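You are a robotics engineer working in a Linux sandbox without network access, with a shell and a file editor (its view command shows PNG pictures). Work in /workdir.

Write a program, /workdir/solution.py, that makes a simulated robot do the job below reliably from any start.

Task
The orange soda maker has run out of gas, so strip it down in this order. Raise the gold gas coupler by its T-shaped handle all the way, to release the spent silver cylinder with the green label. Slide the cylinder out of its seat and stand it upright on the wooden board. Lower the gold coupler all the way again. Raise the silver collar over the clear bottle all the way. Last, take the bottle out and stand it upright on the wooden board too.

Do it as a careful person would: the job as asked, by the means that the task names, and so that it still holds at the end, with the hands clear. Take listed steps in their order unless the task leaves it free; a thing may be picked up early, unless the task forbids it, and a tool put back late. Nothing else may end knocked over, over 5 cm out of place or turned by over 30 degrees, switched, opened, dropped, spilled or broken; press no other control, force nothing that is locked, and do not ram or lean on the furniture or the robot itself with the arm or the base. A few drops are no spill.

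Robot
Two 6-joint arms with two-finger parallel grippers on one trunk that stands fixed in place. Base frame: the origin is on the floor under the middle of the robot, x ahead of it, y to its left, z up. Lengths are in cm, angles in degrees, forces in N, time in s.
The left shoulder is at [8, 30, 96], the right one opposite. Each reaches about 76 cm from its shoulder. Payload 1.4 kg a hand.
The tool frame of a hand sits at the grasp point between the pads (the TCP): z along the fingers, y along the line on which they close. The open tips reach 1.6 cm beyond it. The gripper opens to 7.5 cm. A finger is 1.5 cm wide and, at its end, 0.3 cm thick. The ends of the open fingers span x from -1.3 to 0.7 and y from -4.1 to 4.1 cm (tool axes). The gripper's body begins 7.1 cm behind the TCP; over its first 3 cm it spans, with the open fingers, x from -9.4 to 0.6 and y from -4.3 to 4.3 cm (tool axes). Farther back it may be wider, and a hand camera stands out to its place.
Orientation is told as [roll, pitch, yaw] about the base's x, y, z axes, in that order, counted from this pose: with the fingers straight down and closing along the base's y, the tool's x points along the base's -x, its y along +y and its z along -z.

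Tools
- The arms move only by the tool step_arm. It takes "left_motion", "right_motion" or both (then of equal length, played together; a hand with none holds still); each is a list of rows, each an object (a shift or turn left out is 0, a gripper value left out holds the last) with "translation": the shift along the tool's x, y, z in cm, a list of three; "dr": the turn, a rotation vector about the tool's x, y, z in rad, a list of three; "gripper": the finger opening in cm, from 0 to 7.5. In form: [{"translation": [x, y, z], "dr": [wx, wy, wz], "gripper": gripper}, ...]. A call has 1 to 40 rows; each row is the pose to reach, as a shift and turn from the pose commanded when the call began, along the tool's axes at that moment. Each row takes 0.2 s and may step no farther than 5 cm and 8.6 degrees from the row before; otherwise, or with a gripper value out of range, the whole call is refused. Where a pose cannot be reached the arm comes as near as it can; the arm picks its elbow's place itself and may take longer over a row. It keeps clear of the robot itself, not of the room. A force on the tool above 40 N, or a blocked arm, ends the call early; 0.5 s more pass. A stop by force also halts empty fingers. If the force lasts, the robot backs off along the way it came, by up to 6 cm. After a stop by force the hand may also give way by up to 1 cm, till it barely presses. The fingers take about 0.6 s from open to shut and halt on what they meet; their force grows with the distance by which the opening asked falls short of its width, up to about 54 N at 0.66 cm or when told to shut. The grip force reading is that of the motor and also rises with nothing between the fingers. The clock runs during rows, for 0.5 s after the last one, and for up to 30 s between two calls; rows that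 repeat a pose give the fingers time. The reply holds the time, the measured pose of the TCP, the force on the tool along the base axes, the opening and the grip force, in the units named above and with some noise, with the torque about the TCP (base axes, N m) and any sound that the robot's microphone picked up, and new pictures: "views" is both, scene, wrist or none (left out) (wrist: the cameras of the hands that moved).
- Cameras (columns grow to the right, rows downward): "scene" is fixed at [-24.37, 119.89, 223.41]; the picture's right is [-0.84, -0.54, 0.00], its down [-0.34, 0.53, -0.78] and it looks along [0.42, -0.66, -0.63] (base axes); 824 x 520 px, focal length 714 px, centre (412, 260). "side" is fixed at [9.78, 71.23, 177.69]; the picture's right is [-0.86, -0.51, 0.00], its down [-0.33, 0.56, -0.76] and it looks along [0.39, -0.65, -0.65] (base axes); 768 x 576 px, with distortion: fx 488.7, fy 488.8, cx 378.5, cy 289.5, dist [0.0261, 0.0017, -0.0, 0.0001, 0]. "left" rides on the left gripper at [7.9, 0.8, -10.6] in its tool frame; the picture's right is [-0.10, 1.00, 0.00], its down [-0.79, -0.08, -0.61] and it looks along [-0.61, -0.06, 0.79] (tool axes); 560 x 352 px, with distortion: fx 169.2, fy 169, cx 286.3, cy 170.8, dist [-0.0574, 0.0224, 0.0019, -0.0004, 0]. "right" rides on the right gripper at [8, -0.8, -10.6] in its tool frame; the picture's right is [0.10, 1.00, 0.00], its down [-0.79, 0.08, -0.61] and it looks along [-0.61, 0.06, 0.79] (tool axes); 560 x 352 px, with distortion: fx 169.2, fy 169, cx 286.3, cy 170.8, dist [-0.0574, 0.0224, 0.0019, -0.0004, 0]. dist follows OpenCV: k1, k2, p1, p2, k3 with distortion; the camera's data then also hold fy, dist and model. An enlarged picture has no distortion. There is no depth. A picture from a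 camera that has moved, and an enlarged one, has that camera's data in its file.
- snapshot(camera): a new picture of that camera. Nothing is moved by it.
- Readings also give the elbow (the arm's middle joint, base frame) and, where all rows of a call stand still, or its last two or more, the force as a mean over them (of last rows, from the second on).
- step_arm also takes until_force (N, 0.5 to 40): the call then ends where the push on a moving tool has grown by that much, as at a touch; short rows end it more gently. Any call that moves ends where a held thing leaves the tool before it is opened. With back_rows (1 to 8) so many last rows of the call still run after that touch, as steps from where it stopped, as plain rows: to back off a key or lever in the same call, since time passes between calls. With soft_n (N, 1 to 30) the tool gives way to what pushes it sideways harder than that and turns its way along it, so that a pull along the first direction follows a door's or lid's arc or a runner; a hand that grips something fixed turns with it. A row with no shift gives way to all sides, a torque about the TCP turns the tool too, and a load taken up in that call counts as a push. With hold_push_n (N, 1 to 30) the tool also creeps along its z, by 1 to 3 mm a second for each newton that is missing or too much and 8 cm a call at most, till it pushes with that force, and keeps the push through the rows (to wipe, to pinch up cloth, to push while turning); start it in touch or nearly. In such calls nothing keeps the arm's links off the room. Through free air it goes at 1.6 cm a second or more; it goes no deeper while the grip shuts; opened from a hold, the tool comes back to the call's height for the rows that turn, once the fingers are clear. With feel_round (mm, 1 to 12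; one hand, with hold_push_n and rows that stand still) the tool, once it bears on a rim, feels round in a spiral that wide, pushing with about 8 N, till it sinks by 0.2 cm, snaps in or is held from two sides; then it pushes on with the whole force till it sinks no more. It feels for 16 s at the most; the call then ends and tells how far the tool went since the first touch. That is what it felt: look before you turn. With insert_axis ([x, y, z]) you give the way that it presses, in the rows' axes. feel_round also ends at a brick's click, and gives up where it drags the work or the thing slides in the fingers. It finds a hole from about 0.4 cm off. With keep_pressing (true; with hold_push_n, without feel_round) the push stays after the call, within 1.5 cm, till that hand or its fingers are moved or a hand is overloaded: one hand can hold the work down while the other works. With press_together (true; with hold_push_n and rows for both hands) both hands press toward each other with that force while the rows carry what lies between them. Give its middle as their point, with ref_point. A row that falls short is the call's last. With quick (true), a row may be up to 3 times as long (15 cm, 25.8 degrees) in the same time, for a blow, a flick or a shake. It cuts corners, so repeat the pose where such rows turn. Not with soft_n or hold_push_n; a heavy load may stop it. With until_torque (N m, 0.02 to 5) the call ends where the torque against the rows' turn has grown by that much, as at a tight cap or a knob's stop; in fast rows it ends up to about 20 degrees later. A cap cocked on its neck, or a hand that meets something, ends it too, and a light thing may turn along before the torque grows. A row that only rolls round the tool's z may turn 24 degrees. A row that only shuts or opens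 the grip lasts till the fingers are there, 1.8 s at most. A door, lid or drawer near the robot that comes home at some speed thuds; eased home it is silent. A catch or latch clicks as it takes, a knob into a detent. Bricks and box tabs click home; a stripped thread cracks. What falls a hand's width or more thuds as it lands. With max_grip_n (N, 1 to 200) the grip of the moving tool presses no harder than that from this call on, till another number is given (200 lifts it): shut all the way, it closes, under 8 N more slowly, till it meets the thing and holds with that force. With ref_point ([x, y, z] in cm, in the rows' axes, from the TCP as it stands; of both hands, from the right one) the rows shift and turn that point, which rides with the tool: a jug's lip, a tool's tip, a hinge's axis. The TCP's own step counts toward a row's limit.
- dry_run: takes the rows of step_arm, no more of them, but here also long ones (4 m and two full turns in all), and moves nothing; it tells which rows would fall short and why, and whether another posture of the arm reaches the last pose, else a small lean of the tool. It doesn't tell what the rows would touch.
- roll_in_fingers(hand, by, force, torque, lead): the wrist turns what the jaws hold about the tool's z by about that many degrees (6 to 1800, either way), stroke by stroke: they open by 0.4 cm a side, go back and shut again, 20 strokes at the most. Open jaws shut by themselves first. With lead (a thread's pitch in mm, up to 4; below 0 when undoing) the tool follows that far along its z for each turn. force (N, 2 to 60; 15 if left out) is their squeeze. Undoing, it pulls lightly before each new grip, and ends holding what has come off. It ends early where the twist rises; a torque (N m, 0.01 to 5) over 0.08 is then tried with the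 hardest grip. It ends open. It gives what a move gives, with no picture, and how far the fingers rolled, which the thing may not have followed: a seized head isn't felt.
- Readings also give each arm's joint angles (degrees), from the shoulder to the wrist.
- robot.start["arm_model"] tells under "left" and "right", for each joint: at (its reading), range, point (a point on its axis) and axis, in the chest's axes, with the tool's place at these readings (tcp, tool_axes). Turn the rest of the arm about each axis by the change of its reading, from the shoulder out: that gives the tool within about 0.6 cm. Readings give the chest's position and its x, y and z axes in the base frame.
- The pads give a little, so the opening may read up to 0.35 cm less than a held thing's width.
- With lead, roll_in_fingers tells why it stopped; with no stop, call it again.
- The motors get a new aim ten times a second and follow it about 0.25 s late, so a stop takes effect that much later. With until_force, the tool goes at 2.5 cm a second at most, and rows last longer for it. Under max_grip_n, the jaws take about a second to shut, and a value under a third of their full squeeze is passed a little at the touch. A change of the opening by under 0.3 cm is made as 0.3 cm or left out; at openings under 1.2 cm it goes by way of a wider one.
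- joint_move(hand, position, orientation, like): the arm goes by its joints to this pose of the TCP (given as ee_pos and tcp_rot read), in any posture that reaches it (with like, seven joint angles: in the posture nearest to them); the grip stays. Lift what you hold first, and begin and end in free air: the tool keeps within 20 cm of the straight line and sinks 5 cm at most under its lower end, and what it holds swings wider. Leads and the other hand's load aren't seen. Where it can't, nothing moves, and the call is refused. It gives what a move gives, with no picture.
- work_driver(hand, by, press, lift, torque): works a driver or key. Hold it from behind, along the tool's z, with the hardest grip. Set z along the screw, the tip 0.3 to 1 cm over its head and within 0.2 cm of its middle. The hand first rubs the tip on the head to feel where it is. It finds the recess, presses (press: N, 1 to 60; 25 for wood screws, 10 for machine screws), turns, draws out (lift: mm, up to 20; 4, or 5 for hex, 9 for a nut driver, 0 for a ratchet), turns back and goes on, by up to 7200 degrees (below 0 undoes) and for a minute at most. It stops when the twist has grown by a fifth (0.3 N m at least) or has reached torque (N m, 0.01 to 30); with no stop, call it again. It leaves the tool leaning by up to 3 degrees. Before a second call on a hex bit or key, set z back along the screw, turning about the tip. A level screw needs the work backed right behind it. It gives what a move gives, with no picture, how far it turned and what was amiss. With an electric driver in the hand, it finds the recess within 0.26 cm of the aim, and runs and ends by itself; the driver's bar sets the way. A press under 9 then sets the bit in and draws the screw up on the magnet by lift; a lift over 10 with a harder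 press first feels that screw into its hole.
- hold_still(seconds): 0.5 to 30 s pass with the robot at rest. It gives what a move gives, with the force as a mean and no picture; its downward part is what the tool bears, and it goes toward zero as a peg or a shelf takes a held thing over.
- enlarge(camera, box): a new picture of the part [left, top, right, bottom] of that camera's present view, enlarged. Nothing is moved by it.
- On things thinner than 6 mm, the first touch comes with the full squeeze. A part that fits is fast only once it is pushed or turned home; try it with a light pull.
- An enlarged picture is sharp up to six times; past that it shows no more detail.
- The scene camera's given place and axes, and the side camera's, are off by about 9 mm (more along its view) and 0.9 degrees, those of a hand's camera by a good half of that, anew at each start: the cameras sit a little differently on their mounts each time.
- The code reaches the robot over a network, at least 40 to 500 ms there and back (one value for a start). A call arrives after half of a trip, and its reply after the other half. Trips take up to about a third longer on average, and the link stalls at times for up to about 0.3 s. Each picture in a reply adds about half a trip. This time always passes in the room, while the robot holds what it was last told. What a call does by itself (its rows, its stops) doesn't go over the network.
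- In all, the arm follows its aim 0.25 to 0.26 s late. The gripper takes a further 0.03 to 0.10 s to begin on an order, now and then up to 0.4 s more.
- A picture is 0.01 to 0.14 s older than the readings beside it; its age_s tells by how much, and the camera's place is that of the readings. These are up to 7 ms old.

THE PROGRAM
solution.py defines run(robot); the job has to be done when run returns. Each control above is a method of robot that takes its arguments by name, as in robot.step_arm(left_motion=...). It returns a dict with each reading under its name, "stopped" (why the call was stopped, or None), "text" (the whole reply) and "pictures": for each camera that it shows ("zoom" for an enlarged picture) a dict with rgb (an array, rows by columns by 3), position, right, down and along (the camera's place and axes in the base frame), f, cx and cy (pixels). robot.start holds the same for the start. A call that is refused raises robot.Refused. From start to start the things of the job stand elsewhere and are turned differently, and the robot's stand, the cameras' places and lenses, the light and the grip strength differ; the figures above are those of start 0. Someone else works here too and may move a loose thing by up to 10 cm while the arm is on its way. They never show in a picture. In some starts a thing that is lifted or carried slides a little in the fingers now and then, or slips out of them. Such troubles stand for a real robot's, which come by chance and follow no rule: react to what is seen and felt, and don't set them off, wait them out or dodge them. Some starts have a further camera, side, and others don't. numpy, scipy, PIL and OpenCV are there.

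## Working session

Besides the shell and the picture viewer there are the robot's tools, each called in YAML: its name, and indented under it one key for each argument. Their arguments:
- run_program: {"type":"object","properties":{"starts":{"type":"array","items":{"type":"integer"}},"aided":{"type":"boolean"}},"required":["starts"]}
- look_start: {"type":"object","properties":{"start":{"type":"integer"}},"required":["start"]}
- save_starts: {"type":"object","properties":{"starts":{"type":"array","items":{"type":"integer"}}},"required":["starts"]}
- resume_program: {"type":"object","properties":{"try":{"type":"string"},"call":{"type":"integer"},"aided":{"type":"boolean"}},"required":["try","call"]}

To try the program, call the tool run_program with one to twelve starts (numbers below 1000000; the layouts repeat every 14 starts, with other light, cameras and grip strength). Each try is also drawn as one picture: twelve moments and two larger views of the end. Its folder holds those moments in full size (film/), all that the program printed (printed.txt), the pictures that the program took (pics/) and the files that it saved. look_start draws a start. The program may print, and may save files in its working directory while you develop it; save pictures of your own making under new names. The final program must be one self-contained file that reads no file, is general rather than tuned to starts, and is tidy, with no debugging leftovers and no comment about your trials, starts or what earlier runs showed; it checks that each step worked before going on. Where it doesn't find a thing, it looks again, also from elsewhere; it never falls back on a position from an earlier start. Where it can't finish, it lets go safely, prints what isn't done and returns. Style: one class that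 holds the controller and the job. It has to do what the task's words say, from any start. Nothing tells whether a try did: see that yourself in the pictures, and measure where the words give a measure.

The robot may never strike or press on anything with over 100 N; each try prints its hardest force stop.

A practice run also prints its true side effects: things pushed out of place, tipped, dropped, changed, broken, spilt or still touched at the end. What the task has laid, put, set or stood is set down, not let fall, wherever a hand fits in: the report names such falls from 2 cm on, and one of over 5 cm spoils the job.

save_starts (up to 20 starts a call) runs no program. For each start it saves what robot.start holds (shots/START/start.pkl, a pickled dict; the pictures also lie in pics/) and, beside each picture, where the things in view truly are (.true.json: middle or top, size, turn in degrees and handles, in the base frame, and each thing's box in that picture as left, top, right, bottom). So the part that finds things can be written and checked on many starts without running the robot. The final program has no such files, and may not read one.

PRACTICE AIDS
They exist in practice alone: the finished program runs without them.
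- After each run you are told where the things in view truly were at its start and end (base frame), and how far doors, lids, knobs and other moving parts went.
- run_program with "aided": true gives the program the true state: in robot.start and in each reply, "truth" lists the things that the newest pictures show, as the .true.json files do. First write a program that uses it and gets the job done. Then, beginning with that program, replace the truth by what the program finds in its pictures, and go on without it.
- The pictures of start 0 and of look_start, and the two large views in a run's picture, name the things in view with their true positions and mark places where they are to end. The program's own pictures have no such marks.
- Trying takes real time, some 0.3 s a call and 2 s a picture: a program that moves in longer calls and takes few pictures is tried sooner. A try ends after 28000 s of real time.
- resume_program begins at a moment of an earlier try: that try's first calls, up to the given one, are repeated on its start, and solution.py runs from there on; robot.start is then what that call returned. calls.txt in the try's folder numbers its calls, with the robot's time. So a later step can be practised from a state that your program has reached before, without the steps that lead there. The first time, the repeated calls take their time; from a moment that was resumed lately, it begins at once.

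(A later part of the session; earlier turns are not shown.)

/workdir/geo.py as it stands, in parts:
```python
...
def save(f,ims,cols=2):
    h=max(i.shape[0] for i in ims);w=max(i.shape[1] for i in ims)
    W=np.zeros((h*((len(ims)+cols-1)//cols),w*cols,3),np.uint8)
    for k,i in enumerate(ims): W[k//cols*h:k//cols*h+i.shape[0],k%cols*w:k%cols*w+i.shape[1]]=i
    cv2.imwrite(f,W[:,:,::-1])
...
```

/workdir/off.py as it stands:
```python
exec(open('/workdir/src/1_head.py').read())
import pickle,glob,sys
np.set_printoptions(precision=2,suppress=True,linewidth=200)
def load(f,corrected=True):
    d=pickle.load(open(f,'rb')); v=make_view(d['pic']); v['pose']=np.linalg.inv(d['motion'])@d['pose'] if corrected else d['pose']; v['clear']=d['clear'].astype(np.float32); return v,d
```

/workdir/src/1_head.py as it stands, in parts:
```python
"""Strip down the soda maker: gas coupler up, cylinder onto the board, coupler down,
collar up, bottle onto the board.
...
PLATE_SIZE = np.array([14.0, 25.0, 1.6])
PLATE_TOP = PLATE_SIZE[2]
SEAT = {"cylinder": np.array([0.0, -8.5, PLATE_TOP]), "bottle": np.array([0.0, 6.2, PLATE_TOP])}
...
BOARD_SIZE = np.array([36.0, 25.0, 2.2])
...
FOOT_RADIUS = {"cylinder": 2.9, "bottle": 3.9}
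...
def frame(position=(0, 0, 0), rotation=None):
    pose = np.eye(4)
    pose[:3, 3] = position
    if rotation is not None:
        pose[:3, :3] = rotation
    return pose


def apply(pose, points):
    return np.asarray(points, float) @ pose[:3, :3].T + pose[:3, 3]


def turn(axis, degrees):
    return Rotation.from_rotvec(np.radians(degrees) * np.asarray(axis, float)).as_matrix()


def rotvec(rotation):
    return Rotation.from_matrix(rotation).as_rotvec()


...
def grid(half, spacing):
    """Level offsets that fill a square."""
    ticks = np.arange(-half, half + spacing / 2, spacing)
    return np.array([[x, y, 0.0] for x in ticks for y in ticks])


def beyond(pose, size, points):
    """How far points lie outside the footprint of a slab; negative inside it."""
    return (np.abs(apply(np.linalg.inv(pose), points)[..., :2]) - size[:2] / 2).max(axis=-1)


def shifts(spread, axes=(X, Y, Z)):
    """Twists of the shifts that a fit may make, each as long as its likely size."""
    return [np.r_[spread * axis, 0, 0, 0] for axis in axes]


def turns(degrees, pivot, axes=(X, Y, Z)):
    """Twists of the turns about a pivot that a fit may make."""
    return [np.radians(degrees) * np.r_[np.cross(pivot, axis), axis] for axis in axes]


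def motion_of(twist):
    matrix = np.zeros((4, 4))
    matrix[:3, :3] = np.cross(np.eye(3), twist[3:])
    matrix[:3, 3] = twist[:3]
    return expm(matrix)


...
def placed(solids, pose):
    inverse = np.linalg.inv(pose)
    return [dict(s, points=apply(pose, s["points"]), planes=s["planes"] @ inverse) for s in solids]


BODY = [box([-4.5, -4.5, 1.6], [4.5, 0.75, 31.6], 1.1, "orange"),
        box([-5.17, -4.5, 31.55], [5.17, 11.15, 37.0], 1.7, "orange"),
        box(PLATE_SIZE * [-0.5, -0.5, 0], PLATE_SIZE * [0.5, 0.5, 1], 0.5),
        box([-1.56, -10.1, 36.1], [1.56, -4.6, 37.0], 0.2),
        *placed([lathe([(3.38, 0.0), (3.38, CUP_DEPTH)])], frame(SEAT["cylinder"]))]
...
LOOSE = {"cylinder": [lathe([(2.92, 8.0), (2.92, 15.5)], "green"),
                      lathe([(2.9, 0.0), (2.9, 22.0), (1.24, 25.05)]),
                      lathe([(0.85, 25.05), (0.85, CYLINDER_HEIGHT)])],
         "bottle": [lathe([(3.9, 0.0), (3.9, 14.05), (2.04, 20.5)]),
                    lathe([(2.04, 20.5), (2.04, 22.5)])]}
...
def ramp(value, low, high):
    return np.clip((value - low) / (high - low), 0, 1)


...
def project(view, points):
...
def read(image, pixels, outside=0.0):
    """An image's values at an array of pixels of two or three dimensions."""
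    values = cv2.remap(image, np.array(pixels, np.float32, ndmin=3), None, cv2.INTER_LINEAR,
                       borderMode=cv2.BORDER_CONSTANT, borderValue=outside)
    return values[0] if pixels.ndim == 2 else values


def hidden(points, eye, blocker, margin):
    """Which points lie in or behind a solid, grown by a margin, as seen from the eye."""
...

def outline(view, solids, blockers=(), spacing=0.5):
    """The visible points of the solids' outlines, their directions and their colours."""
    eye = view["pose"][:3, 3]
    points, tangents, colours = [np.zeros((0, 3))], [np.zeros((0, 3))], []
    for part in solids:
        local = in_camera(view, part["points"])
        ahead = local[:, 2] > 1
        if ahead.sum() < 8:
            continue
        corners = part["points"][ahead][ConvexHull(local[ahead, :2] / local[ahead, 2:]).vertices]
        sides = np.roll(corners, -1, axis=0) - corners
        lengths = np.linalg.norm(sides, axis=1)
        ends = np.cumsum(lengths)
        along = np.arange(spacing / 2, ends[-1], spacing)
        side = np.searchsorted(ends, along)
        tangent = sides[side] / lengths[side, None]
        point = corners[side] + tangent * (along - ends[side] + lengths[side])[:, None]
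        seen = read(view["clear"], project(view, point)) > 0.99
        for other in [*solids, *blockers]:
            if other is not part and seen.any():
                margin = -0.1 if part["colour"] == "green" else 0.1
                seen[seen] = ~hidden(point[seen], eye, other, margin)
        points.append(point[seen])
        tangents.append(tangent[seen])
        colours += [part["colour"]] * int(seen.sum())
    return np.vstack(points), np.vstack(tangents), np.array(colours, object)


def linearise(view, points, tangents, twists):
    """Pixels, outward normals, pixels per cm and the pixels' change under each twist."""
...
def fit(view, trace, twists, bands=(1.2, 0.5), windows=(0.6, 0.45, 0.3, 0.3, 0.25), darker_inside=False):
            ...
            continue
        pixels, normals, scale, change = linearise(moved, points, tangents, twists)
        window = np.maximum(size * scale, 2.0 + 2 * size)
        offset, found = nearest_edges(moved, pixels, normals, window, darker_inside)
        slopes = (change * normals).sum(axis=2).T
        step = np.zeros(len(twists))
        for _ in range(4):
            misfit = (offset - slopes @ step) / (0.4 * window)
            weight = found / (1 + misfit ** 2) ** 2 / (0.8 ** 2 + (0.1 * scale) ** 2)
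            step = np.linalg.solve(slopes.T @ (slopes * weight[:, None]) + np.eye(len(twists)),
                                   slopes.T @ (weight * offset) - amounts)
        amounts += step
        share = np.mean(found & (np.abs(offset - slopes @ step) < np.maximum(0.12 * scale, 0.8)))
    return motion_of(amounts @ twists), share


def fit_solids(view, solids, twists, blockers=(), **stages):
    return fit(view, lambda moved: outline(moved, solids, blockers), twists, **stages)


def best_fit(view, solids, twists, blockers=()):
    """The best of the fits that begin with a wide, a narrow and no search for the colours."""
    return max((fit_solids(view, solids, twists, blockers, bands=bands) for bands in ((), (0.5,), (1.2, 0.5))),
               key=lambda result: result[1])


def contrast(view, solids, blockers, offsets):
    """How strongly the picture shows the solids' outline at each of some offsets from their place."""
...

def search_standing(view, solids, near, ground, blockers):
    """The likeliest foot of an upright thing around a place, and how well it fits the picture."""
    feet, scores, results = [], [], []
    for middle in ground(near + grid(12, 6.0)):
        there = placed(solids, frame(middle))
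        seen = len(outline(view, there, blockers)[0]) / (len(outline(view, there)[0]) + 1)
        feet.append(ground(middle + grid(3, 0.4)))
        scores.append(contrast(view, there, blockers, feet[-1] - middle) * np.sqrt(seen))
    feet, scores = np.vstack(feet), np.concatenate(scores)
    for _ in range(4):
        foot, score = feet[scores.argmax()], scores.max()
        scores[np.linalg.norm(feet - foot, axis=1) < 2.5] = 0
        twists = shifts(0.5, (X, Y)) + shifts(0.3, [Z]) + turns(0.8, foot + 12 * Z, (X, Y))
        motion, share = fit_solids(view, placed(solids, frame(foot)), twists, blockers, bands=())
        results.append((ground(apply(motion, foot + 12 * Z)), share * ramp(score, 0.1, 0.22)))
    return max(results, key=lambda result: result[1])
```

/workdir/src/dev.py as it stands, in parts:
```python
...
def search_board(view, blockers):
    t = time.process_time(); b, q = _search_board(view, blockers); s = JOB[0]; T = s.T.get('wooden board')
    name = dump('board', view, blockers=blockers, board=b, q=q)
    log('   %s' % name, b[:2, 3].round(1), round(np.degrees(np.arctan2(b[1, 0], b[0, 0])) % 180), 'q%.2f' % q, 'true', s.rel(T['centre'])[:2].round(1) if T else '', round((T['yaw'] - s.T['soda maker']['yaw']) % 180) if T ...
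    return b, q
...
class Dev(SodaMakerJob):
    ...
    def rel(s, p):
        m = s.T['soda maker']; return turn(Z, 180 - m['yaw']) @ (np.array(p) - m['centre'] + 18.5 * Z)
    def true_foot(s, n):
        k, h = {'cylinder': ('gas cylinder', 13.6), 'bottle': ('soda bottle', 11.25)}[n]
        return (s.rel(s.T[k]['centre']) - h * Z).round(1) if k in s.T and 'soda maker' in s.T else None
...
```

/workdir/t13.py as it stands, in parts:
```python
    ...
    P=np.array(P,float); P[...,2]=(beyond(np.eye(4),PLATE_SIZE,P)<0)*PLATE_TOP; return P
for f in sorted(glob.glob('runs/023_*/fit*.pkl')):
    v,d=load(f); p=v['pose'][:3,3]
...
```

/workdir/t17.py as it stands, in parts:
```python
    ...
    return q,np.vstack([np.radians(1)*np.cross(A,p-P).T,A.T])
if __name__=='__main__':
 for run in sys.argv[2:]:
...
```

View /workdir/a.png

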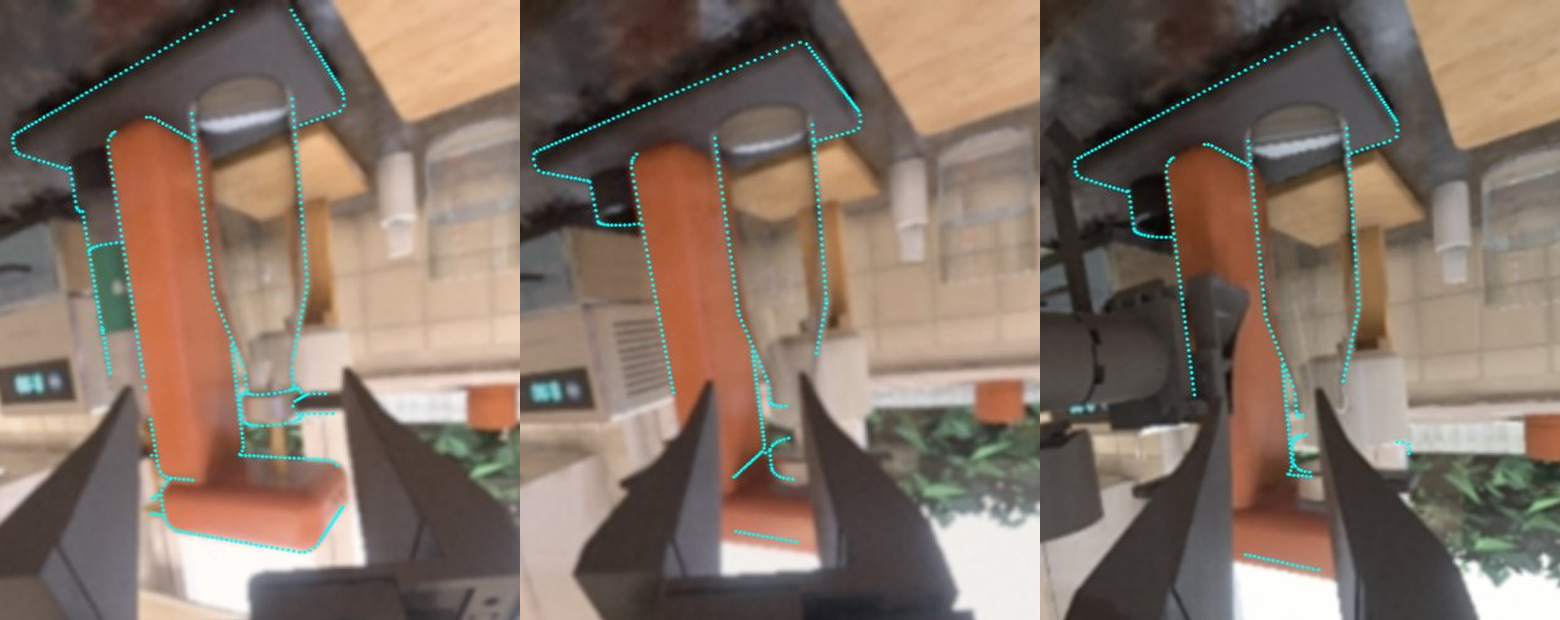

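View /workdir/b.png

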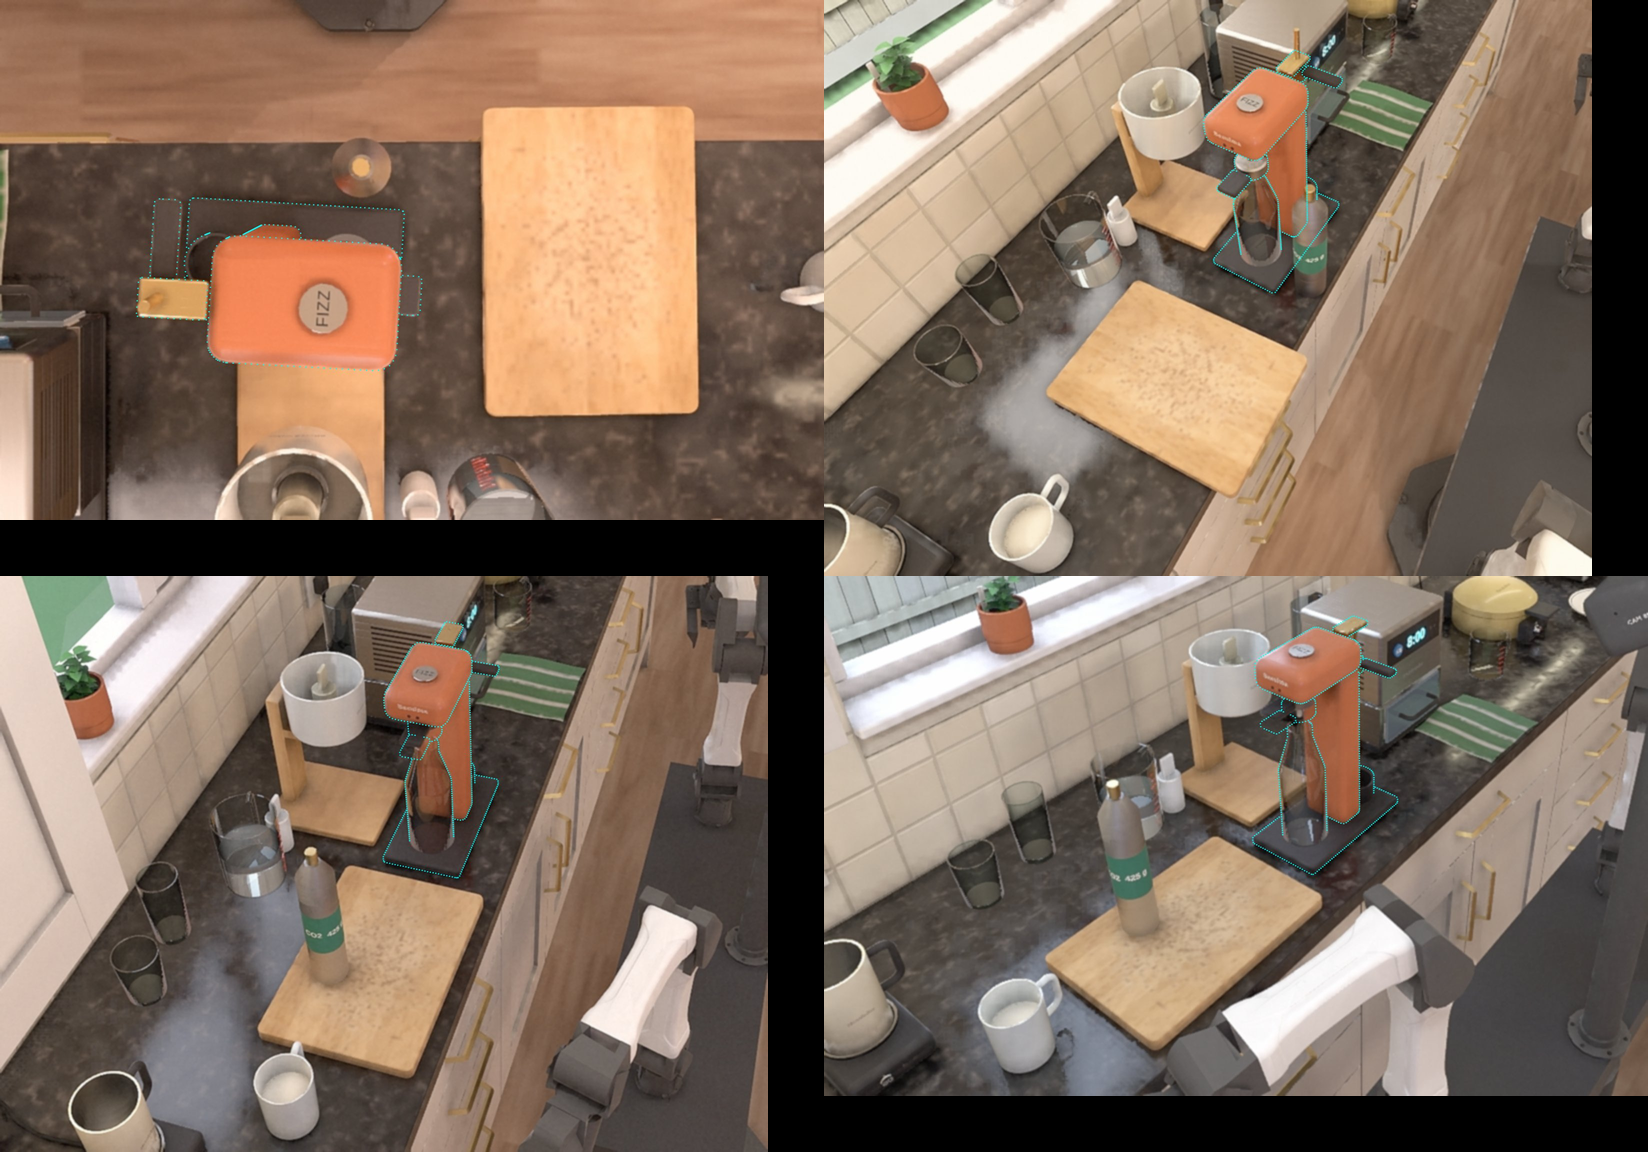

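```bash
cd /workdir && cat > t19.py <<'E'
exec(open('off.py').read())
import os
src=open('src/1_head.py').read()
def station(p):
    x,y,z=p
    if x<-24: return 'over' if abs(y)<30 else 'ready',np.array([-3,-2,18.])
    if z<10.5 and abs(y+2)<5: return 'column',np.array([-3.2,-1.75,12.5])
    if z<10.5 and y<-10: return 'cyl',np.array([0,-8.5,16.])
    if z>22 and y<0: return 'coupler',np.array([-4.4,-8.5,30.])
    if z>20 and y>12: return 'collar',np.array([0,12.9,25.3])
    if 10<z<20 and 0<y<14: return 'bottle',np.array([0,6.2,22.8])
    return None,None
if __name__=='__main__':
  fs=[f for f in sorted(glob.glob('runs/023_*/fit*.pkl')+glob.glob('runs/022_*/fit*.pkl')+glob.glob('runs/024_start3/fit*.pkl'))]
  cases={}
  for f in fs:
    d=pickle.load(open(f,'rb'))
    if len(d['twists'])!=6 or len(d['solids'])<6 or d['share']<.5: continue
    s,t=station((np.linalg.inv(d['motion'])@d['pose'])[:3,3])
    if s in('column','cyl','coupler','collar','bottle'): cases.setdefault(s,[]).append((f,t))
  code=src
  if 'w' in sys.argv[1]: code=code.replace("weight = found / (1 + misfit","weight = min(1, 30 / len(points)) * found / (1 + misfit")
  if 'p' in sys.argv[1]: code=code.replace("return motion_of(amounts @ twists), share","return motion_of(amounts @ twists), share - 0.01 * amounts @ amounts")
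  exec(code); rng=np.random.default_rng(0)
  for s,cs in cases.items():
    E=[]
    for f,t in cs[:14]:
        v,d=load(f); ref=v['pose']; tcp=apply(ref,[0,0,0])+ref[:3,:3]@[0,0.2,13.2]; R=[]
        for k in range(5):
            p=motion_of(rng.normal(size=6)@np.array(shifts(.6)+turns(1.5,tcp)))
            m,sh=best_fit(dict(v,pose=p@ref),d['solids'],shifts(.8)+turns(1.8,tcp),d['blockers'])
            R.append(np.r_[apply(np.linalg.inv(p)@m,t)-t,np.degrees(rotvec((np.linalg.inv(p)@m)[:3,:3])),sh])
        R=np.array(R); E+= list(np.c_[np.linalg.norm(R[:,:3]-np.median(R[:,:3],0),axis=1),np.linalg.norm(R[:,3:6]-np.median(R[:,3:6],0),axis=1),np.linalg.norm(R[:,:3],axis=1),R[:,6]])
    E=np.array(E); print(sys.argv[1],s,len(E),'scatter med',np.median(E[:,:2],0),'p95',np.percentile(E[:,:2],95,0),'n>0.6',(E[:,0]>.6).sum(),'vs run med/p95 %.2f %.2f'%(np.median(E[:,2]),np.percentile(E[:,2],95)),'share p5 %.2f'%np.percentile(E[:,3],5))
E
(python3 t19.py 0 > o1; python3 t19.py p > o3) & (python3 t19.py w > o2; python3 t19.py wp > o4); wait; cat o1 o2 o3 o4
```

```text
0 coupler 70 scatter med [0.02 0.05] p95 [0.09 0.36] n>0.6 0 vs run med/p95 0.02 0.66 share p5 0.60
0 cyl 65 scatter med [0.02 0.14] p95 [0.66 5.29] n>0.6 5 vs run med/p95 0.05 0.71 share p5 0.52
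0 column 15 scatter med [0.02 0.04] p95 [0.67 2.63] n>0.6 2 vs run med/p95 0.41 0.88 share p5 0.58
0 collar 50 scatter med [0.06 0.18] p95 [1.06 4.38] n>0.6 5 vs run med/p95 0.20 1.06 share p5 0.47
0 bottle 50 scatter med [0.02 0.11] p95 [0.41 1.83] n>0.6 1 vs run med/p95 0.03 0.44 share p5 0.61
w coupler 70 scatter med [0.14 0.54] p95 [0.54 1.37] n>0.6 4 vs run med/p95 0.14 0.67 share p5 0.56
w cyl 65 scatter med [0.13 0.62] p95 [0.72 2.82] n>0.6 5 vs run med/p95 0.16 0.78 share p5 0.50
w column 15 scatter med [0.17 0.53] p95 [0.97 1.63] n>0.6 2 vs run med/p95 0.40 0.95 share p5 0.51
w collar 50 scatter med [0.15 0.48] p95 [1.05 2.44] n>0.6 8 vs run med/p95 0.25 0.99 share p5 0.47
w bottle 50 scatter med [0.1  0.62] p95 [0.47 1.99] n>0.6 2 vs run med/p95 0.13 0.44 share p5 0.58
p coupler 70 scatter med [0.02 0.05] p95 [0.14 0.59] n>0.6 0 vs run med/p95 0.03 0.57 share p5 0.55
p cyl 65 scatter med [0.02 0.17] p95 [0.68 5.13] n>0.6 6 vs run med/p95 0.05 0.73 share p5 0.46
p column 15 scatter med [0.02 0.04] p95 [0.93 2.44] n>0.6 2 vs run med/p95 0.80 0.88 share p5 0.52
p collar 50 scatter med [0.06 0.18] p95 [0.99 4.01] n>0.6 6 vs run med/p95 0.20 0.98 share p5 0.37
p bottle 50 scatter med [0.02 0.11] p95 [0.41 1.99] n>0.6 1 vs run med/p95 0.04 0.44 share p5 0.57
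wp coupler 70 scatter med [0.14 0.54] p95 [0.54 1.37] n>0.6 4 vs run med/p95 0.14 0.67 share p5 0.52
wp cyl 65 scatter med [0.15 0.62] p95 [0.69 3.5 ] n>0.6 4 vs run med/p95 0.16 0.78 share p5 0.48
wp column 15 scatter med [0.2  0.54] p95 [0.6 1.7] n>0.6 1 vs run med/p95 0.39 0.92 share p5 0.48
wp collar 50 scatter med [0.14 0.48] p95 [0.89 2.44] n>0.6 7 vs run med/p95 0.25 0.82 share p5 0.44
wp bottle 50 scatter med [0.1  0.62] p95 [0.47 1.99] n>0.6 2 vs run med/p95 0.13 0.44 share p5 0.53
```

```bash
cd /workdir && python3 - <<'E'
s=open('t19.py').read()
s=s.replace("  exec(code);","""  if 'b' in sys.argv[1]: code=code.replace("if other is not part and seen.any():","if other is not part and seen.any() and (other['colour']!='clear' or part['colour']=='clear'):").replace("set(colours) - {None}","set(colours) - {None, 'clear'}")
  isb=lambda s: abs(s['points'][:,1].mean()-6.2)<.3 and s['points'][:,2].min()<22.2 and abs(s['points'][:,0].mean())<.3 and np.ptp(s['points'][:,0])<8
  exec(code);""")
s=s.replace("ref=v['pose'];","""ref=v['pose']
        if 'a' in sys.argv[1]: d['solids']=[x for x in d['solids'] if not isb(x)]
        if 'b' in sys.argv[1]: d['solids']=[dict(x,colour='clear') if isb(x) else x for x in d['solids']]
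       """)
s=s.replace("R=np.array(R); E+=","R=np.array(R)\n        if 'v' in sys.argv[1] and np.ptp(R[:,:3],axis=0).max()>.6: print(f,R[:,[0,1,2,6]].round(2).tolist())\n        E+=")
open('t19.py','w').write(s)
E
python3 t19.py av > o1 & python3 t19.py bv > o2; wait; cat o1 o2 | cut -c1-220
```

```text
av coupler 70 scatter med [0.02 0.06] p95 [0.11 0.29] n>0.6 0 vs run med/p95 0.02 0.69 share p5 0.60
runs/023_start0/fit047_08.pkl [[0.01, 0.01, 0.01, 0.68], [0.0, 0.0, 0.0, 0.68], [0.28, 0.65, 0.44, 0.61], [0.0, 0.02, 0.05, 0.65], [0.0, 0.0, 0.0, 0.69]]
runs/023_start0/fit049_09.pkl [[-0.03, -0.05, -0.06, 0.64], [-0.01, -0.02, -0.03, 0.6], [-0.06, -0.17, -0.12, 0.63], [0.45, 0.58, 0.54, 0.54], [0.32, 0.4, 0.38, 0.58]]
runs/023_start5/fit045_08.pkl [[0.25, 0.64, 0.41, 0.57], [-0.01, -0.0, -0.0, 0.65], [0.28, 0.63, 0.39, 0.54], [0.23, 0.64, 0.41, 0.57], [-0.01, -0.03, -0.01, 0.67]]
av cyl 65 scatter med [0.02 0.12] p95 [0.76 4.  ] n>0.6 5 vs run med/p95 0.04 0.79 share p5 0.57
runs/022_start1/fit133_29.pkl [[-0.14, 0.01, -0.9, 0.64], [1.0, -0.03, -0.31, 0.47], [0.15, -0.01, 0.41, 0.59], [-0.83, -0.04, 0.0, 0.5], [-0.31, -0.01, -0.12, 0.57]]
av column 15 scatter med [0.07 0.19] p95 [0.89 3.16] n>0.6 4 vs run med/p95 0.55 0.95 share p5 0.49
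av collar 50 scatter med [0.02 0.04] p95 [0.37 1.73] n>0.6 2 vs run med/p95 0.33 0.86 share p5 0.60
av bottle 50 scatter med [0.03 0.2 ] p95 [0.21 1.14] n>0.6 0 vs run med/p95 0.14 0.25 share p5 0.64
bv coupler 70 scatter med [0.01 0.05] p95 [0.13 0.32] n>0.6 0 vs run med/p95 0.02 0.50 share p5 0.60
runs/023_start0/fit047_08.pkl [[0.01, 0.01, 0.0, 0.66], [0.0, 0.0, -0.0, 0.68], [0.27, 0.65, 0.44, 0.59], [0.03, 0.08, 0.31, 0.57], [0.0, 0.0, -0.0, 0.68]]
runs/023_start0/fit049_09.pkl [[-0.02, -0.03, -0.05, 0.62], [0.02, 0.05, 0.04, 0.63], [-0.04, -0.12, -0.08, 0.68], [0.18, 0.42, 0.76, 0.52], [0.21, 0.43, 0.37, 0.51]]
runs/023_start5/fit045_08.pkl [[0.25, 0.46, 0.31, 0.48], [-0.34, -0.56, -0.38, 0.57], [0.27, 0.53, 0.34, 0.51], [0.03, 0.04, 0.04, 0.53], [-0.0, -0.01, -0.0, 0.64]]
runs/023_start5/fit049_09.pkl [[-0.01, 0.01, -0.02, 0.59], [0.05, 0.12, 0.64, 0.61], [-0.0, 0.04, 0.01, 0.6], [0.08, 0.17, 0.15, 0.58], [-0.01, -0.0, -0.03, 0.66]]
bv cyl 65 scatter med [0.04 0.21] p95 [0.64 5.12] n>0.6 5 vs run med/p95 0.06 0.68 share p5 0.51
runs/022_start1/fit133_29.pkl [[-0.19, 0.01, -0.87, 0.58], [1.53, 0.04, -0.59, 0.46], [-0.1, 0.0, 0.39, 0.6], [0.02, -0.01, -0.1, 0.54], [0.08, -0.01, -0.12, 0.54]]
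bv column 15 scatter med [0.02 0.08] p95 [1.02 3.17] n>0.6 2 vs run med/p95 0.40 1.11 share p5 0.51
runs/023_start2/fit148_32.pkl [[-0.04, 0.15, 0.15, 0.63], [-0.04, -0.45, -0.1, 0.62], [-0.02, 0.02, -0.01, 0.61], [-0.03, -0.61, -0.16, 0.64], [-0.02, 0.01, -0.0, 0.61]]
bv collar 50 scatter med [0.01 0.04] p95 [0.33 1.37] n>0.6 1 vs run med/p95 0.35 0.86 share p5 0.56
bv bottle 50 scatter med [0.01 0.1 ] p95 [0.44 1.84] n>0.6 0 vs run med/p95 0.04 0.44 share p5 0.61
```

```bash
cd /workdir && python3 - <<'E'
s=open('src/1_head.py').read()
a=s.index('def search_standing')
s=s[:a]+'''def visible_part(view, solids, blockers):
    """How much of the solids' outline is in the picture and not hidden."""
    whole = sum(3 * np.ptp(part["points"][:, 0]) / 2 + 2 * np.ptp(part["points"][:, 2]) for part in solids)
    return min(1.0, 0.5 * len(outline(view, solids, blockers)[0]) / (0.6 * whole))


def search_standing(views, name, near, ground, blockers):
    """The likeliest foot of an upright thing around a place, and how well it fits the views."""
    candidates = [ground(near)]
    for view in views:
        feet, scores = [], []
        for middle in ground(near + grid(12, 6.0)):
            solids = placed(LOOSE[name], frame(middle))
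            feet.append(ground(middle + grid(3, 0.3)))
            scores.append(contrast(view, solids, blockers, feet[-1] - middle)
                          * np.sqrt(visible_part(view, solids, blockers)))
        feet, scores = np.vstack(feet), np.concatenate(scores)
        for part in blockers:
            distance = ((feet + 12 * Z) @ part["planes"][:, :3].T + part["planes"][:, 3]).max(axis=1)
            scores[distance < FOOT_RADIUS[name] - 0.5] = 0
        for _ in range(4):
            candidates.append(feet[scores.argmax()])
            scores[np.linalg.norm(feet - candidates[-1], axis=1) < 2] = 0
    results = []
    for foot in candidates:
        solids = placed(LOOSE[name], frame(foot))
        twists = shifts(0.4, (X, Y)) + shifts(0.2, [Z]) + turns(0.5, foot + 12 * Z, (X, Y))
        motions, shares = zip(*(fit_solids(view, solids, twists, blockers, bands=()) for view in views))
        parts = np.array([visible_part(view, solids, blockers) for view in views]) + 1e-3
        middle = np.average([apply(motion, foot + 12 * Z) for motion in motions], axis=0, weights=parts)
        results.append((ground(middle), parts @ shares / (parts.sum() + 0.2)))
    return max(results, key=lambda result: result[1])
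'''
open('src/1_head.py','w').write(s)
E
cat > t20.py <<'E'
exec(open('off.py').read())
import time
np.set_printoptions(precision=1)
def groups(run):
    G=[]
    for f in sorted(glob.glob(run+'/fit*.pkl')):
        d=pickle.load(open(f,'rb'))
        if d['pose'][2,3]<60 or d['share']<.45: continue
        call=int(f.split('fit')[1][:3])
        if G and call-G[-1][0]==1: G[-1][1].append(f)
        else: G.append((call,[f]))
    return G
def truth(T):
    m=T['soda maker']; rel=lambda p: turn(Z,180-m['yaw'])@(np.array(p)-m['centre']+18.5*Z); b=T['wooden board']
    return {n:rel(T[k]['centre'])-h*Z for n,k,h in(('cylinder','gas cylinder',13.6),('bottle','soda bottle',11.25))}, frame(rel(b['centre'])*[1,1,0],turn(Z,b['yaw']-m['yaw']))
src=open('src/1_head.py').read().replace("    return max(results, key=lambda result: result[1])\n","    return results\n"); exec(src)
rng=np.random.default_rng(0)
for run in sys.argv[1:]:
  last={}
  for call,fs in groups(run):
    L=[load(f) for f in fs]; tr,board=truth(L[-1][1]['T'])
    def ground(P):
        P=np.array(P,float); P[...,2]=np.maximum(PLATE_TOP*(beyond(np.eye(4),PLATE_SIZE,P)<0),2.2*(beyond(board,BOARD_SIZE,P)<0)); return P
    for n in tr:
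        if n in last and np.linalg.norm(last[n]-tr[n])<1: continue
        last[n]=tr[n]; bl=BODY+(placed(LOOSE['cylinder'],frame(tr['cylinder'])) if n=='bottle' else []); out=[]; t=time.time()
        for vs in [[v for v,_ in L]]+[[v] for v,_ in L]*(len(L)>1):
            R=search_standing(vs,n,tr[n]+[3.1,-2.2,0],ground,bl); e=np.array([np.linalg.norm((p-tr[n])[:2]) for p,q in R]); q=np.array([q for p,q in R])
            out.append('true %.2f(%.1f) false %.2f(%.1f)'%(max(q*(e<1.2)),e[np.argmax(q*(e<1.2))],max(q*(e>=1.2)),e[np.argmax(q*(e>=1.2))]))
        print(run[5:],call,n[:3],tr[n][:2].round().astype(int),' | '.join(out),'%.1fs'%(time.time()-t))
E
python3 t20.py runs/024_start3 runs/024_start9
```

```text
024_start3 4 cyl [ 0 -8] true 0.58(0.2) false 0.41(8.1) | true 0.38(0.1) false 0.35(8.0) | true 0.58(0.5) false 0.47(5.5) 1.7s
024_start3 4 bot [0 6] true 0.41(1.1) false 0.33(3.6) | true 0.00(3.8) false 0.38(19.4) | true 0.41(1.1) false 0.32(1.2) 1.5s
024_start3 117 cyl [-12   7] true 0.78(0.1) false 0.44(1.9) | true 0.64(0.1) false 0.39(3.9) | true 0.73(0.1) false 0.51(1.9) 1.7s
024_start3 148 cyl [-14   7] true 0.81(0.1) false 0.41(2.0) | true 0.66(0.2) false 0.34(3.8) | true 0.75(0.1) false 0.51(1.8) 1.7s
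024_start3 148 bot [1 6] true 0.41(0.7) false 0.42(13.5) | true 0.00(3.8) false 0.36(13.7) | true 0.41(0.7) false 0.32(5.2) 1.3s
024_start3 168 cyl [-15   7] true 0.79(0.2) false 0.45(19.4) | true 0.72(0.2) false 0.49(19.4) | true 0.70(0.2) false 0.53(1.6) 1.7s
024_start3 192 cyl [ 0 40] true 0.77(0.3) false 0.30(2.1) | true 0.67(0.4) false 0.41(1.9) | true 0.73(0.3) false 0.37(1.6) 1.9s
024_start3 239 cyl [ 2 40] true 0.79(0.3) false 0.39(1.2) | true 0.70(0.3) false 0.40(1.9) | true 0.74(0.3) false 0.35(4.6) 2.0s
024_start3 314 cyl [ 2 39] true 0.80(0.3) false 0.34(15.6) | true 0.71(0.3) false 0.43(2.2) | true 0.75(0.3) false 0.35(1.3) 2.0s
024_start3 314 bot [-10  29] true 0.70(0.2) false 0.36(19.3) | true 0.70(0.2) false 0.36(15.0) | true 0.58(0.2) false 0.41(19.7) 1.8s
024_start9 4 cyl [ 0 -8] true 0.69(0.0) false 0.48(8.8) | true 0.57(1.2) false 0.54(11.9) | true 0.63(0.0) false 0.49(8.8) 1.5s
024_start9 4 bot [0 6] true 0.54(0.2) false 0.41(2.4) | true 0.54(0.3) false 0.43(2.5) | true 0.44(0.1) false 0.40(2.0) 1.6s
024_start9 97 cyl [-12   7] true 0.79(0.2) false 0.54(1.6) | true 0.73(0.3) false 0.55(1.7) | true 0.70(0.2) false 0.47(2.2) 1.9s
024_start9 122 cyl [ 6 39] true 0.77(0.5) false 0.36(4.3) | true 0.68(0.7) false 0.48(4.4) | true 0.73(0.3) false 0.47(2.2) 2.0s
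024_start9 290 cyl [ 2 41] true 0.77(0.6) false 0.37(4.5) | true 0.70(0.8) false 0.48(4.5) | true 0.71(0.3) false 0.44(2.0) 2.0s
024_start9 376 cyl [-1 43] true 0.76(0.5) false 0.37(4.4) | true 0.69(0.7) false 0.50(4.3) | true 0.72(0.3) false 0.51(1.2) 1.9s
024_start9 437 cyl [-2 42] true 0.76(0.6) false 0.38(2.0) | true 0.68(0.7) false 0.45(4.4) | true 0.72(0.4) false 0.50(1.5) 2.0s
024_start9 515 bot [-3 24] true 0.64(0.6) false 0.38(1.4) | true 0.62(0.6) false 0.33(1.5) | true 0.56(0.6) false 0.31(3.7) 1.7s
```

```bash
cd /workdir && cat > crop.py <<'E'
exec(open('off.py').read())
from PIL import Image
def crop(f,foot,H=560,name='bottle'):
    v,d=load(f) if 'fit' in f else (None,None)
    px=project(v,np.vstack([s['points'] for s in placed(LOOSE[name],frame(foot))])); lo=px.min(0)-25; hi=px.max(0)+25
    im=Image.fromarray((255*(d['pic']['rgb']/255.)**.75).astype(np.uint8)).crop((*lo.astype(int),*hi.astype(int))); return im.resize((int(im.width*H/im.height),H),Image.BICUBIC)
def sheet(ims,out='a.png'):
    W=Image.new('RGB',(sum(i.width for i in ims),ims[0].height)); x=0
    for i in ims: W.paste(i,(x,0)); x+=i.width
    W.save(out)
E
python3 - <<'E'
exec(open('/workdir/crop.py').read())
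S=SEAT['bottle']
g=lambda p: sorted(glob.glob(p))[0]
sheet([crop(g('runs/024_start3/fit005_*.pkl'),S),crop(g('runs/024_start9/fit004_*.pkl'),S),crop(g('runs/024_start9/fit005_*.pkl'),S),crop(g('runs/024_start3/fit315_*.pkl'),[-10,29,2.2]),crop('runs/024_start9/fit008_05.pkl',S)])
E
```

```text
(no output)
```

View /workdir/a.png

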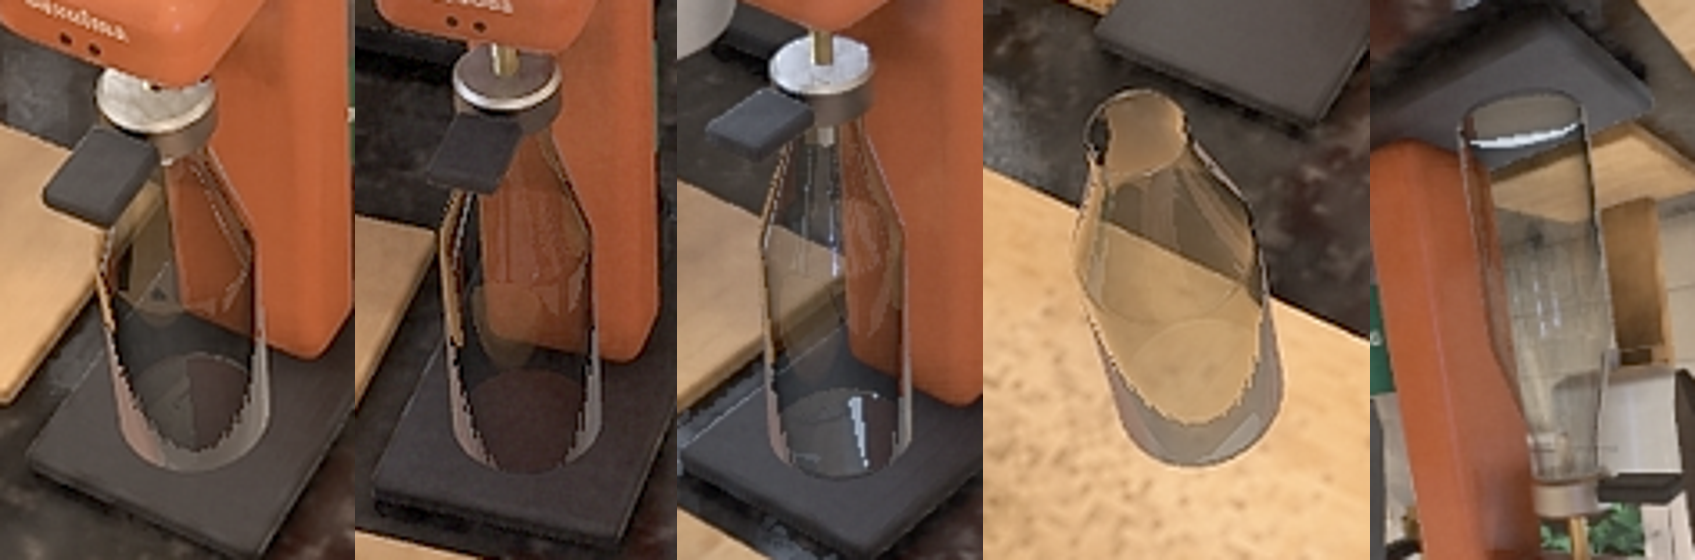

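```bash
cd /workdir && cat > t21.py <<'E'
exec(open('t20.py').read().split("src=open")[0])
LO,HI,CR,DIL,BL=[float(x) for x in sys.argv[1].split(',')]
def edge_maps(log):
    if BL: log=cv2.GaussianBlur(log,(0,0),BL)
    gx,gy=(cv2.Sobel(log,cv2.CV_32F,*o)/4 for o in((1,0),(0,1)))
    m=[np.linalg.norm(np.float32(np.cos(a))*gx+np.float32(np.sin(a))*gy,axis=2) for a in np.arange(12)*np.pi/12]
    return np.array([cv2.dilate(ramp(m[k]-CR*m[k-6],LO,HI),np.ones((int(DIL),)*2)) for k in range(12)])
def evidence(view,solids,blockers,offsets):
    points,tangents,colours=outline(view,solids,blockers)
    if len(points)<12: return np.zeros(len(offsets)),0
    n=linearise(view,points,tangents,[])[1]; k=np.round(np.arctan2(n[:,1],n[:,0])/np.pi*12).astype(int)%12
    px=project(view,(offsets[:,None]+points).reshape(-1,3)).reshape(len(offsets),-1,2)
    u,v=np.moveaxis(np.clip(px.round().astype(int),0,np.array(view['clear'].shape[::-1])-1),2,0)
    return (view['edges'][k,v,u]*view['clear'][v,u]).mean(axis=1),visible_part(view,solids,blockers)
def scan(view,name,near,ground,blockers):
    feet=ground(near+grid(14.85,.3)).reshape(100,100,3); S=np.zeros((100,100)); W=S.copy()
    for i in range(0,100,20):
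        for j in range(0,100,20):
            t=feet[i:i+20,j:j+20]; s,w=evidence(view,placed(LOOSE[name],frame(t[10,10])),blockers,t.reshape(-1,3)-t[10,10]); S[i:i+20,j:j+20]=s.reshape(20,20); W[i:i+20,j:j+20]=w
    return feet,S,W
res={}
def judge(key,feet,q,true,bl,n):
    for part in bl:
        q=q*(((feet+12*Z)@part['planes'][:,:3].T+part['planes'][:,3]).max(axis=-1)>FOOT_RADIUS[n]-.5)
    e=np.linalg.norm((feet-true)[...,:2],axis=-1); res.setdefault(key,[]).append('%d/%d'%(100*q[e<1].max(),100*q[e>2].max())+('!%.0f'%e.ravel()[q.argmax()] if e.ravel()[q.argmax()]>1 else ''))
for run in sys.argv[2:]:
  last={}
  for call,fs in groups(run):
    L=[load(f) for f in fs]; tr,board=truth(L[-1][1]['T'])
    def ground(P):
        P=np.array(P,float); P[...,2]=np.maximum(PLATE_TOP*(beyond(np.eye(4),PLATE_SIZE,P)<0),2.2*(beyond(board,BOARD_SIZE,P)<0)); return P
    for n in tr:
        if n in last and np.linalg.norm(last[n]-tr[n])<(1 if n=='bottle' else 6): continue
        last[n]=tr[n]; bl=BODY[:2]+BODY[3:]+(placed(LOOSE['cylinder'],frame(tr['cylinder'])) if n=='bottle' else [])
        R=[scan(dict(v,edges=edge_maps(v['log'])),n,tr[n]+[3.1,-2.2,0],ground,bl) for v,_ in L]
        for f,S,W in R: judge(n+' one',f,S*W/(W+.2),tr[n],bl,n)
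        judge(n+' two',f,sum(cv2.dilate(S,np.ones((3,3)))*W for f,S,W in R)/(.2+sum(W for f,S,W in R)),tr[n],bl,n)
print(sys.argv[1])
for k in sorted(res): print('  ',k,*res[k])
E
R="runs/024_start3 runs/024_start9"; (for p in .02,.08,1.5,3,0 .01,.04,3,3,0 .01,.04,3,1,0; do python3 t21.py $p $R; done > o1) & (for p in .02,.08,3,3,0 .0,.03,4,3,0 .01,.05,2,1,0; do python3 t21.py $p $R; done > o2); wait; cat o1 o2
```

```text
.02,.08,1.5,3,0
   bottle one 35/65!19 76/69 35/69!3 74/72 82/59 83/73 74/65 78/74 81/65 83/68
   bottle two 75/67 74/70 90/62 83/75 89/72
   cylinder one 42/57!17 57/69!13 71/70 83/71 80/67 82/70 58/67!13 69/65 83/74 81/68 81/66 81/67 81/69 82/66
   cylinder two 71/68!1 84/74 88/61 79/73 90/75 88/70 89/70
.01,.04,3,3,0
   bottle one 28/57!13 72/60 28/61!16 70/66 79/53 83/64 73/61 75/69 81/60 80/65
   bottle two 70/61 70/63 89/57 81/69 88/69
   cylinder one 27/53!2 55/64!13 70/64 81/66 78/62 81/65 55/55!2 67/62 82/71 78/62 77/60 77/63 79/61 78/62
   cylinder two 63/60!2 82/68 86/56 74/67 87/68 84/63 85/66
.01,.04,3,1,0
   bottle one 18/45!6 59/43 28/41!12 60/51 50/39 65/39 57/43 57/50 63/35 55/39
   bottle two 59/43 60/38 63/32 62/47 64/42
   cylinder one 14/34!21 38/46!8 46/44 66/44 55/37 67/41 54/43!2 52/56!3 65/52 63/45 60/42 58/38 59/44 62/41
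   cylinder two 36/35!2 61/36 66/31 61/56 69/50 65/39 66/41
.02,.08,3,3,0
   bottle one 24/49!13 70/56 28/53!6 69/64 78/46 83/59 70/56 74/65 80/57 79/61
   bottle two 70/59 69/54 88/48 79/64 87/65
   cylinder one 25/44!2 52/58!1 68/59 80/62 74/58 79/61 55/54!2 66/61 82/69 77/58 75/56 76/59 76/58 76/58
   cylinder two 57/53!2 80/64 83/47 73/65 86/65 82/57 83/60
.0,.03,4,3,0
   bottle one 27/57!13 68/58 28/58!16 68/65 78/51 81/62 71/59 74/66 80/58 77/60
   bottle two 68/60 68/59 87/53 79/66 86/65
   cylinder one 25/53!16 55/56!1 70/57 78/61 76/58 79/63 54/52!1 65/62!2 82/68 77/60 74/58 76/57 77/58 75/58
   cylinder two 59/57!2 80/64 85/51 70/65 87/65 82/60 83/63
.01,.05,2,1,0
   bottle one 23/48!6 65/49 28/50!3 65/61 60/43 71/46 62/50 64/57 66/42 61/47
   bottle two 65/50 65/47 71/37 69/53 70/50
   cylinder one 20/38!15 43/53!9 54/52 73/50 63/44 71/48 55/51!2 58/58!7 72/55 71/51 65/50 66/46 66/49 66/51
   cylinder two 42/39!2 69/51 73/39 66/60 78/57 71/47 72/47
```

```bash
cd /workdir && cat > t22.py <<'E'
exec(open('t21.py').read().split("res={}")[0]); exec(open('t19.py').read().split("src=open('src/1_head.py').read()")[1].split("if __name__")[0])
isb=lambda s: abs(s['points'][:,1].mean()-6.2)<.3 and s['points'][:,2].min()<22.2 and abs(s['points'][:,0].mean())<.3 and np.ptp(s['points'][:,0])<8
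out={}
for f in sorted(glob.glob('runs/023_*/fit*.pkl')+glob.glob('runs/022_*/fit*.pkl')+glob.glob('runs/024_start9/fit*.pkl')):
    v,d=load(f); p=v['pose'][:3,3]
    if len(d['twists'])!=6 or len(d['solids'])<6 or d['share']<.55: continue
    s,_=station(p)
    if not(s=='bottle' or (s=='over' and p[1]>0 and v['clear'].mean()<.81)): continue
    sol=[x for x in d['solids'] if not isb(x)]
    m,sh=best_fit(v,sol,shifts(.5)+turns(1,p+13*v['pose'][:3,2]),d['blockers']); v['pose']=np.linalg.inv(m)@v['pose']; v['edges']=edge_maps(v['log'])
    off=grid(4,.2)+[.07,.03,0]; bl=sol[:2]+sol[3:]
    S,w=evidence(v,placed(LOOSE['bottle'],frame(SEAT['bottle'])),bl,off); S=cv2.GaussianBlur(S.reshape(41,41),(0,0),.8).ravel(); e=np.linalg.norm(off,axis=1)
    S*=off[:,1]>-1.6
    out.setdefault(s+('' if s=='over' else 'far' if p[0]<-17 else 'near'),[]).append('%s %d/%d'%(off[S.argmax()][:2].round(1),100*S[e<.8].max(),100*S[e>1.6].max()))
for k in out: print(k,*out[k][:16],sep='; ')
E
python3 t22.py .02,.08,3,3,0 > o1 & python3 t22.py .02,.1,2,1,0 > o2; wait; cat o1 o2 | sed 's/  */ /g'
```

```text
over; [ 0.5 -0.2] 95/85; [ 0.9 -0.4] 95/91; [-0.1 -0.2] 92/86; [-0.5 -0.2] 91/84; [-0.1 -0.2] 93/87; [ 1.1 -0.6] 87/83; [ 0.7 -0.4] 91/89; [ 0.1 -0.2] 92/85; [ 0.5 -0.2] 90/86; [ 0.7 -0.4] 91/90; [ 0.1 -0.2] 88/85; [ 3.3 -1.6] 89/92; [0.1 0. ] 90/83; [ 0.5 -0.6] 94/90; [ 0.5 -0.4] 96/92; [ 0.7 -0.4] 92/89
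bottlefar; [ 0.3 -0.2] 91/77; [ 0.5 -0.2] 88/79; [ 1.9 -0.6] 80/85; [ 0.3 -0.2] 82/77; [ 0.3 -0.2] 80/78
bottlenear; [ 1.3 -0.4] 79/82; [ 1.7 -0.2] 70/73; [0.3 0. ] 67/64; [0.1 0. ] 85/69; [0.1 0. ] 81/73
over; [ 0.5 -0.2] 67/57; [ 0.9 -0.4] 72/66; [-0.1 -0.2] 68/59; [-0.3 -0.2] 62/56; [ 0.3 -0.2] 70/59; [ 0.9 -0.2] 66/56; [ 0.9 -0.4] 72/63; [ 0.1 -0.2] 69/64; [0.3 0. ] 69/61; [ 0.9 -0.2] 68/63; [ 0.1 -0.2] 70/62; [ 0.1 -0.2] 68/62; [ 0.5 -0.2] 68/58; [ 0.9 -0.6] 72/66; [ 0.9 -0.6] 72/67; [ 0.7 -0.4] 71/63
bottlefar; [0.1 0. ] 66/57; [ 0.9 -0.4] 69/59; [ 1.9 -0.8] 57/60; [ 0.3 -0.2] 58/49; [ 1.7 -0.4] 50/51
bottlenear; [ 0.9 -0.4] 52/46; [0.7 0. ] 53/53; [0.3 0. ] 46/40; [-0.1 0. ] 61/47; [ 0.5 -0.2] 56/48
```

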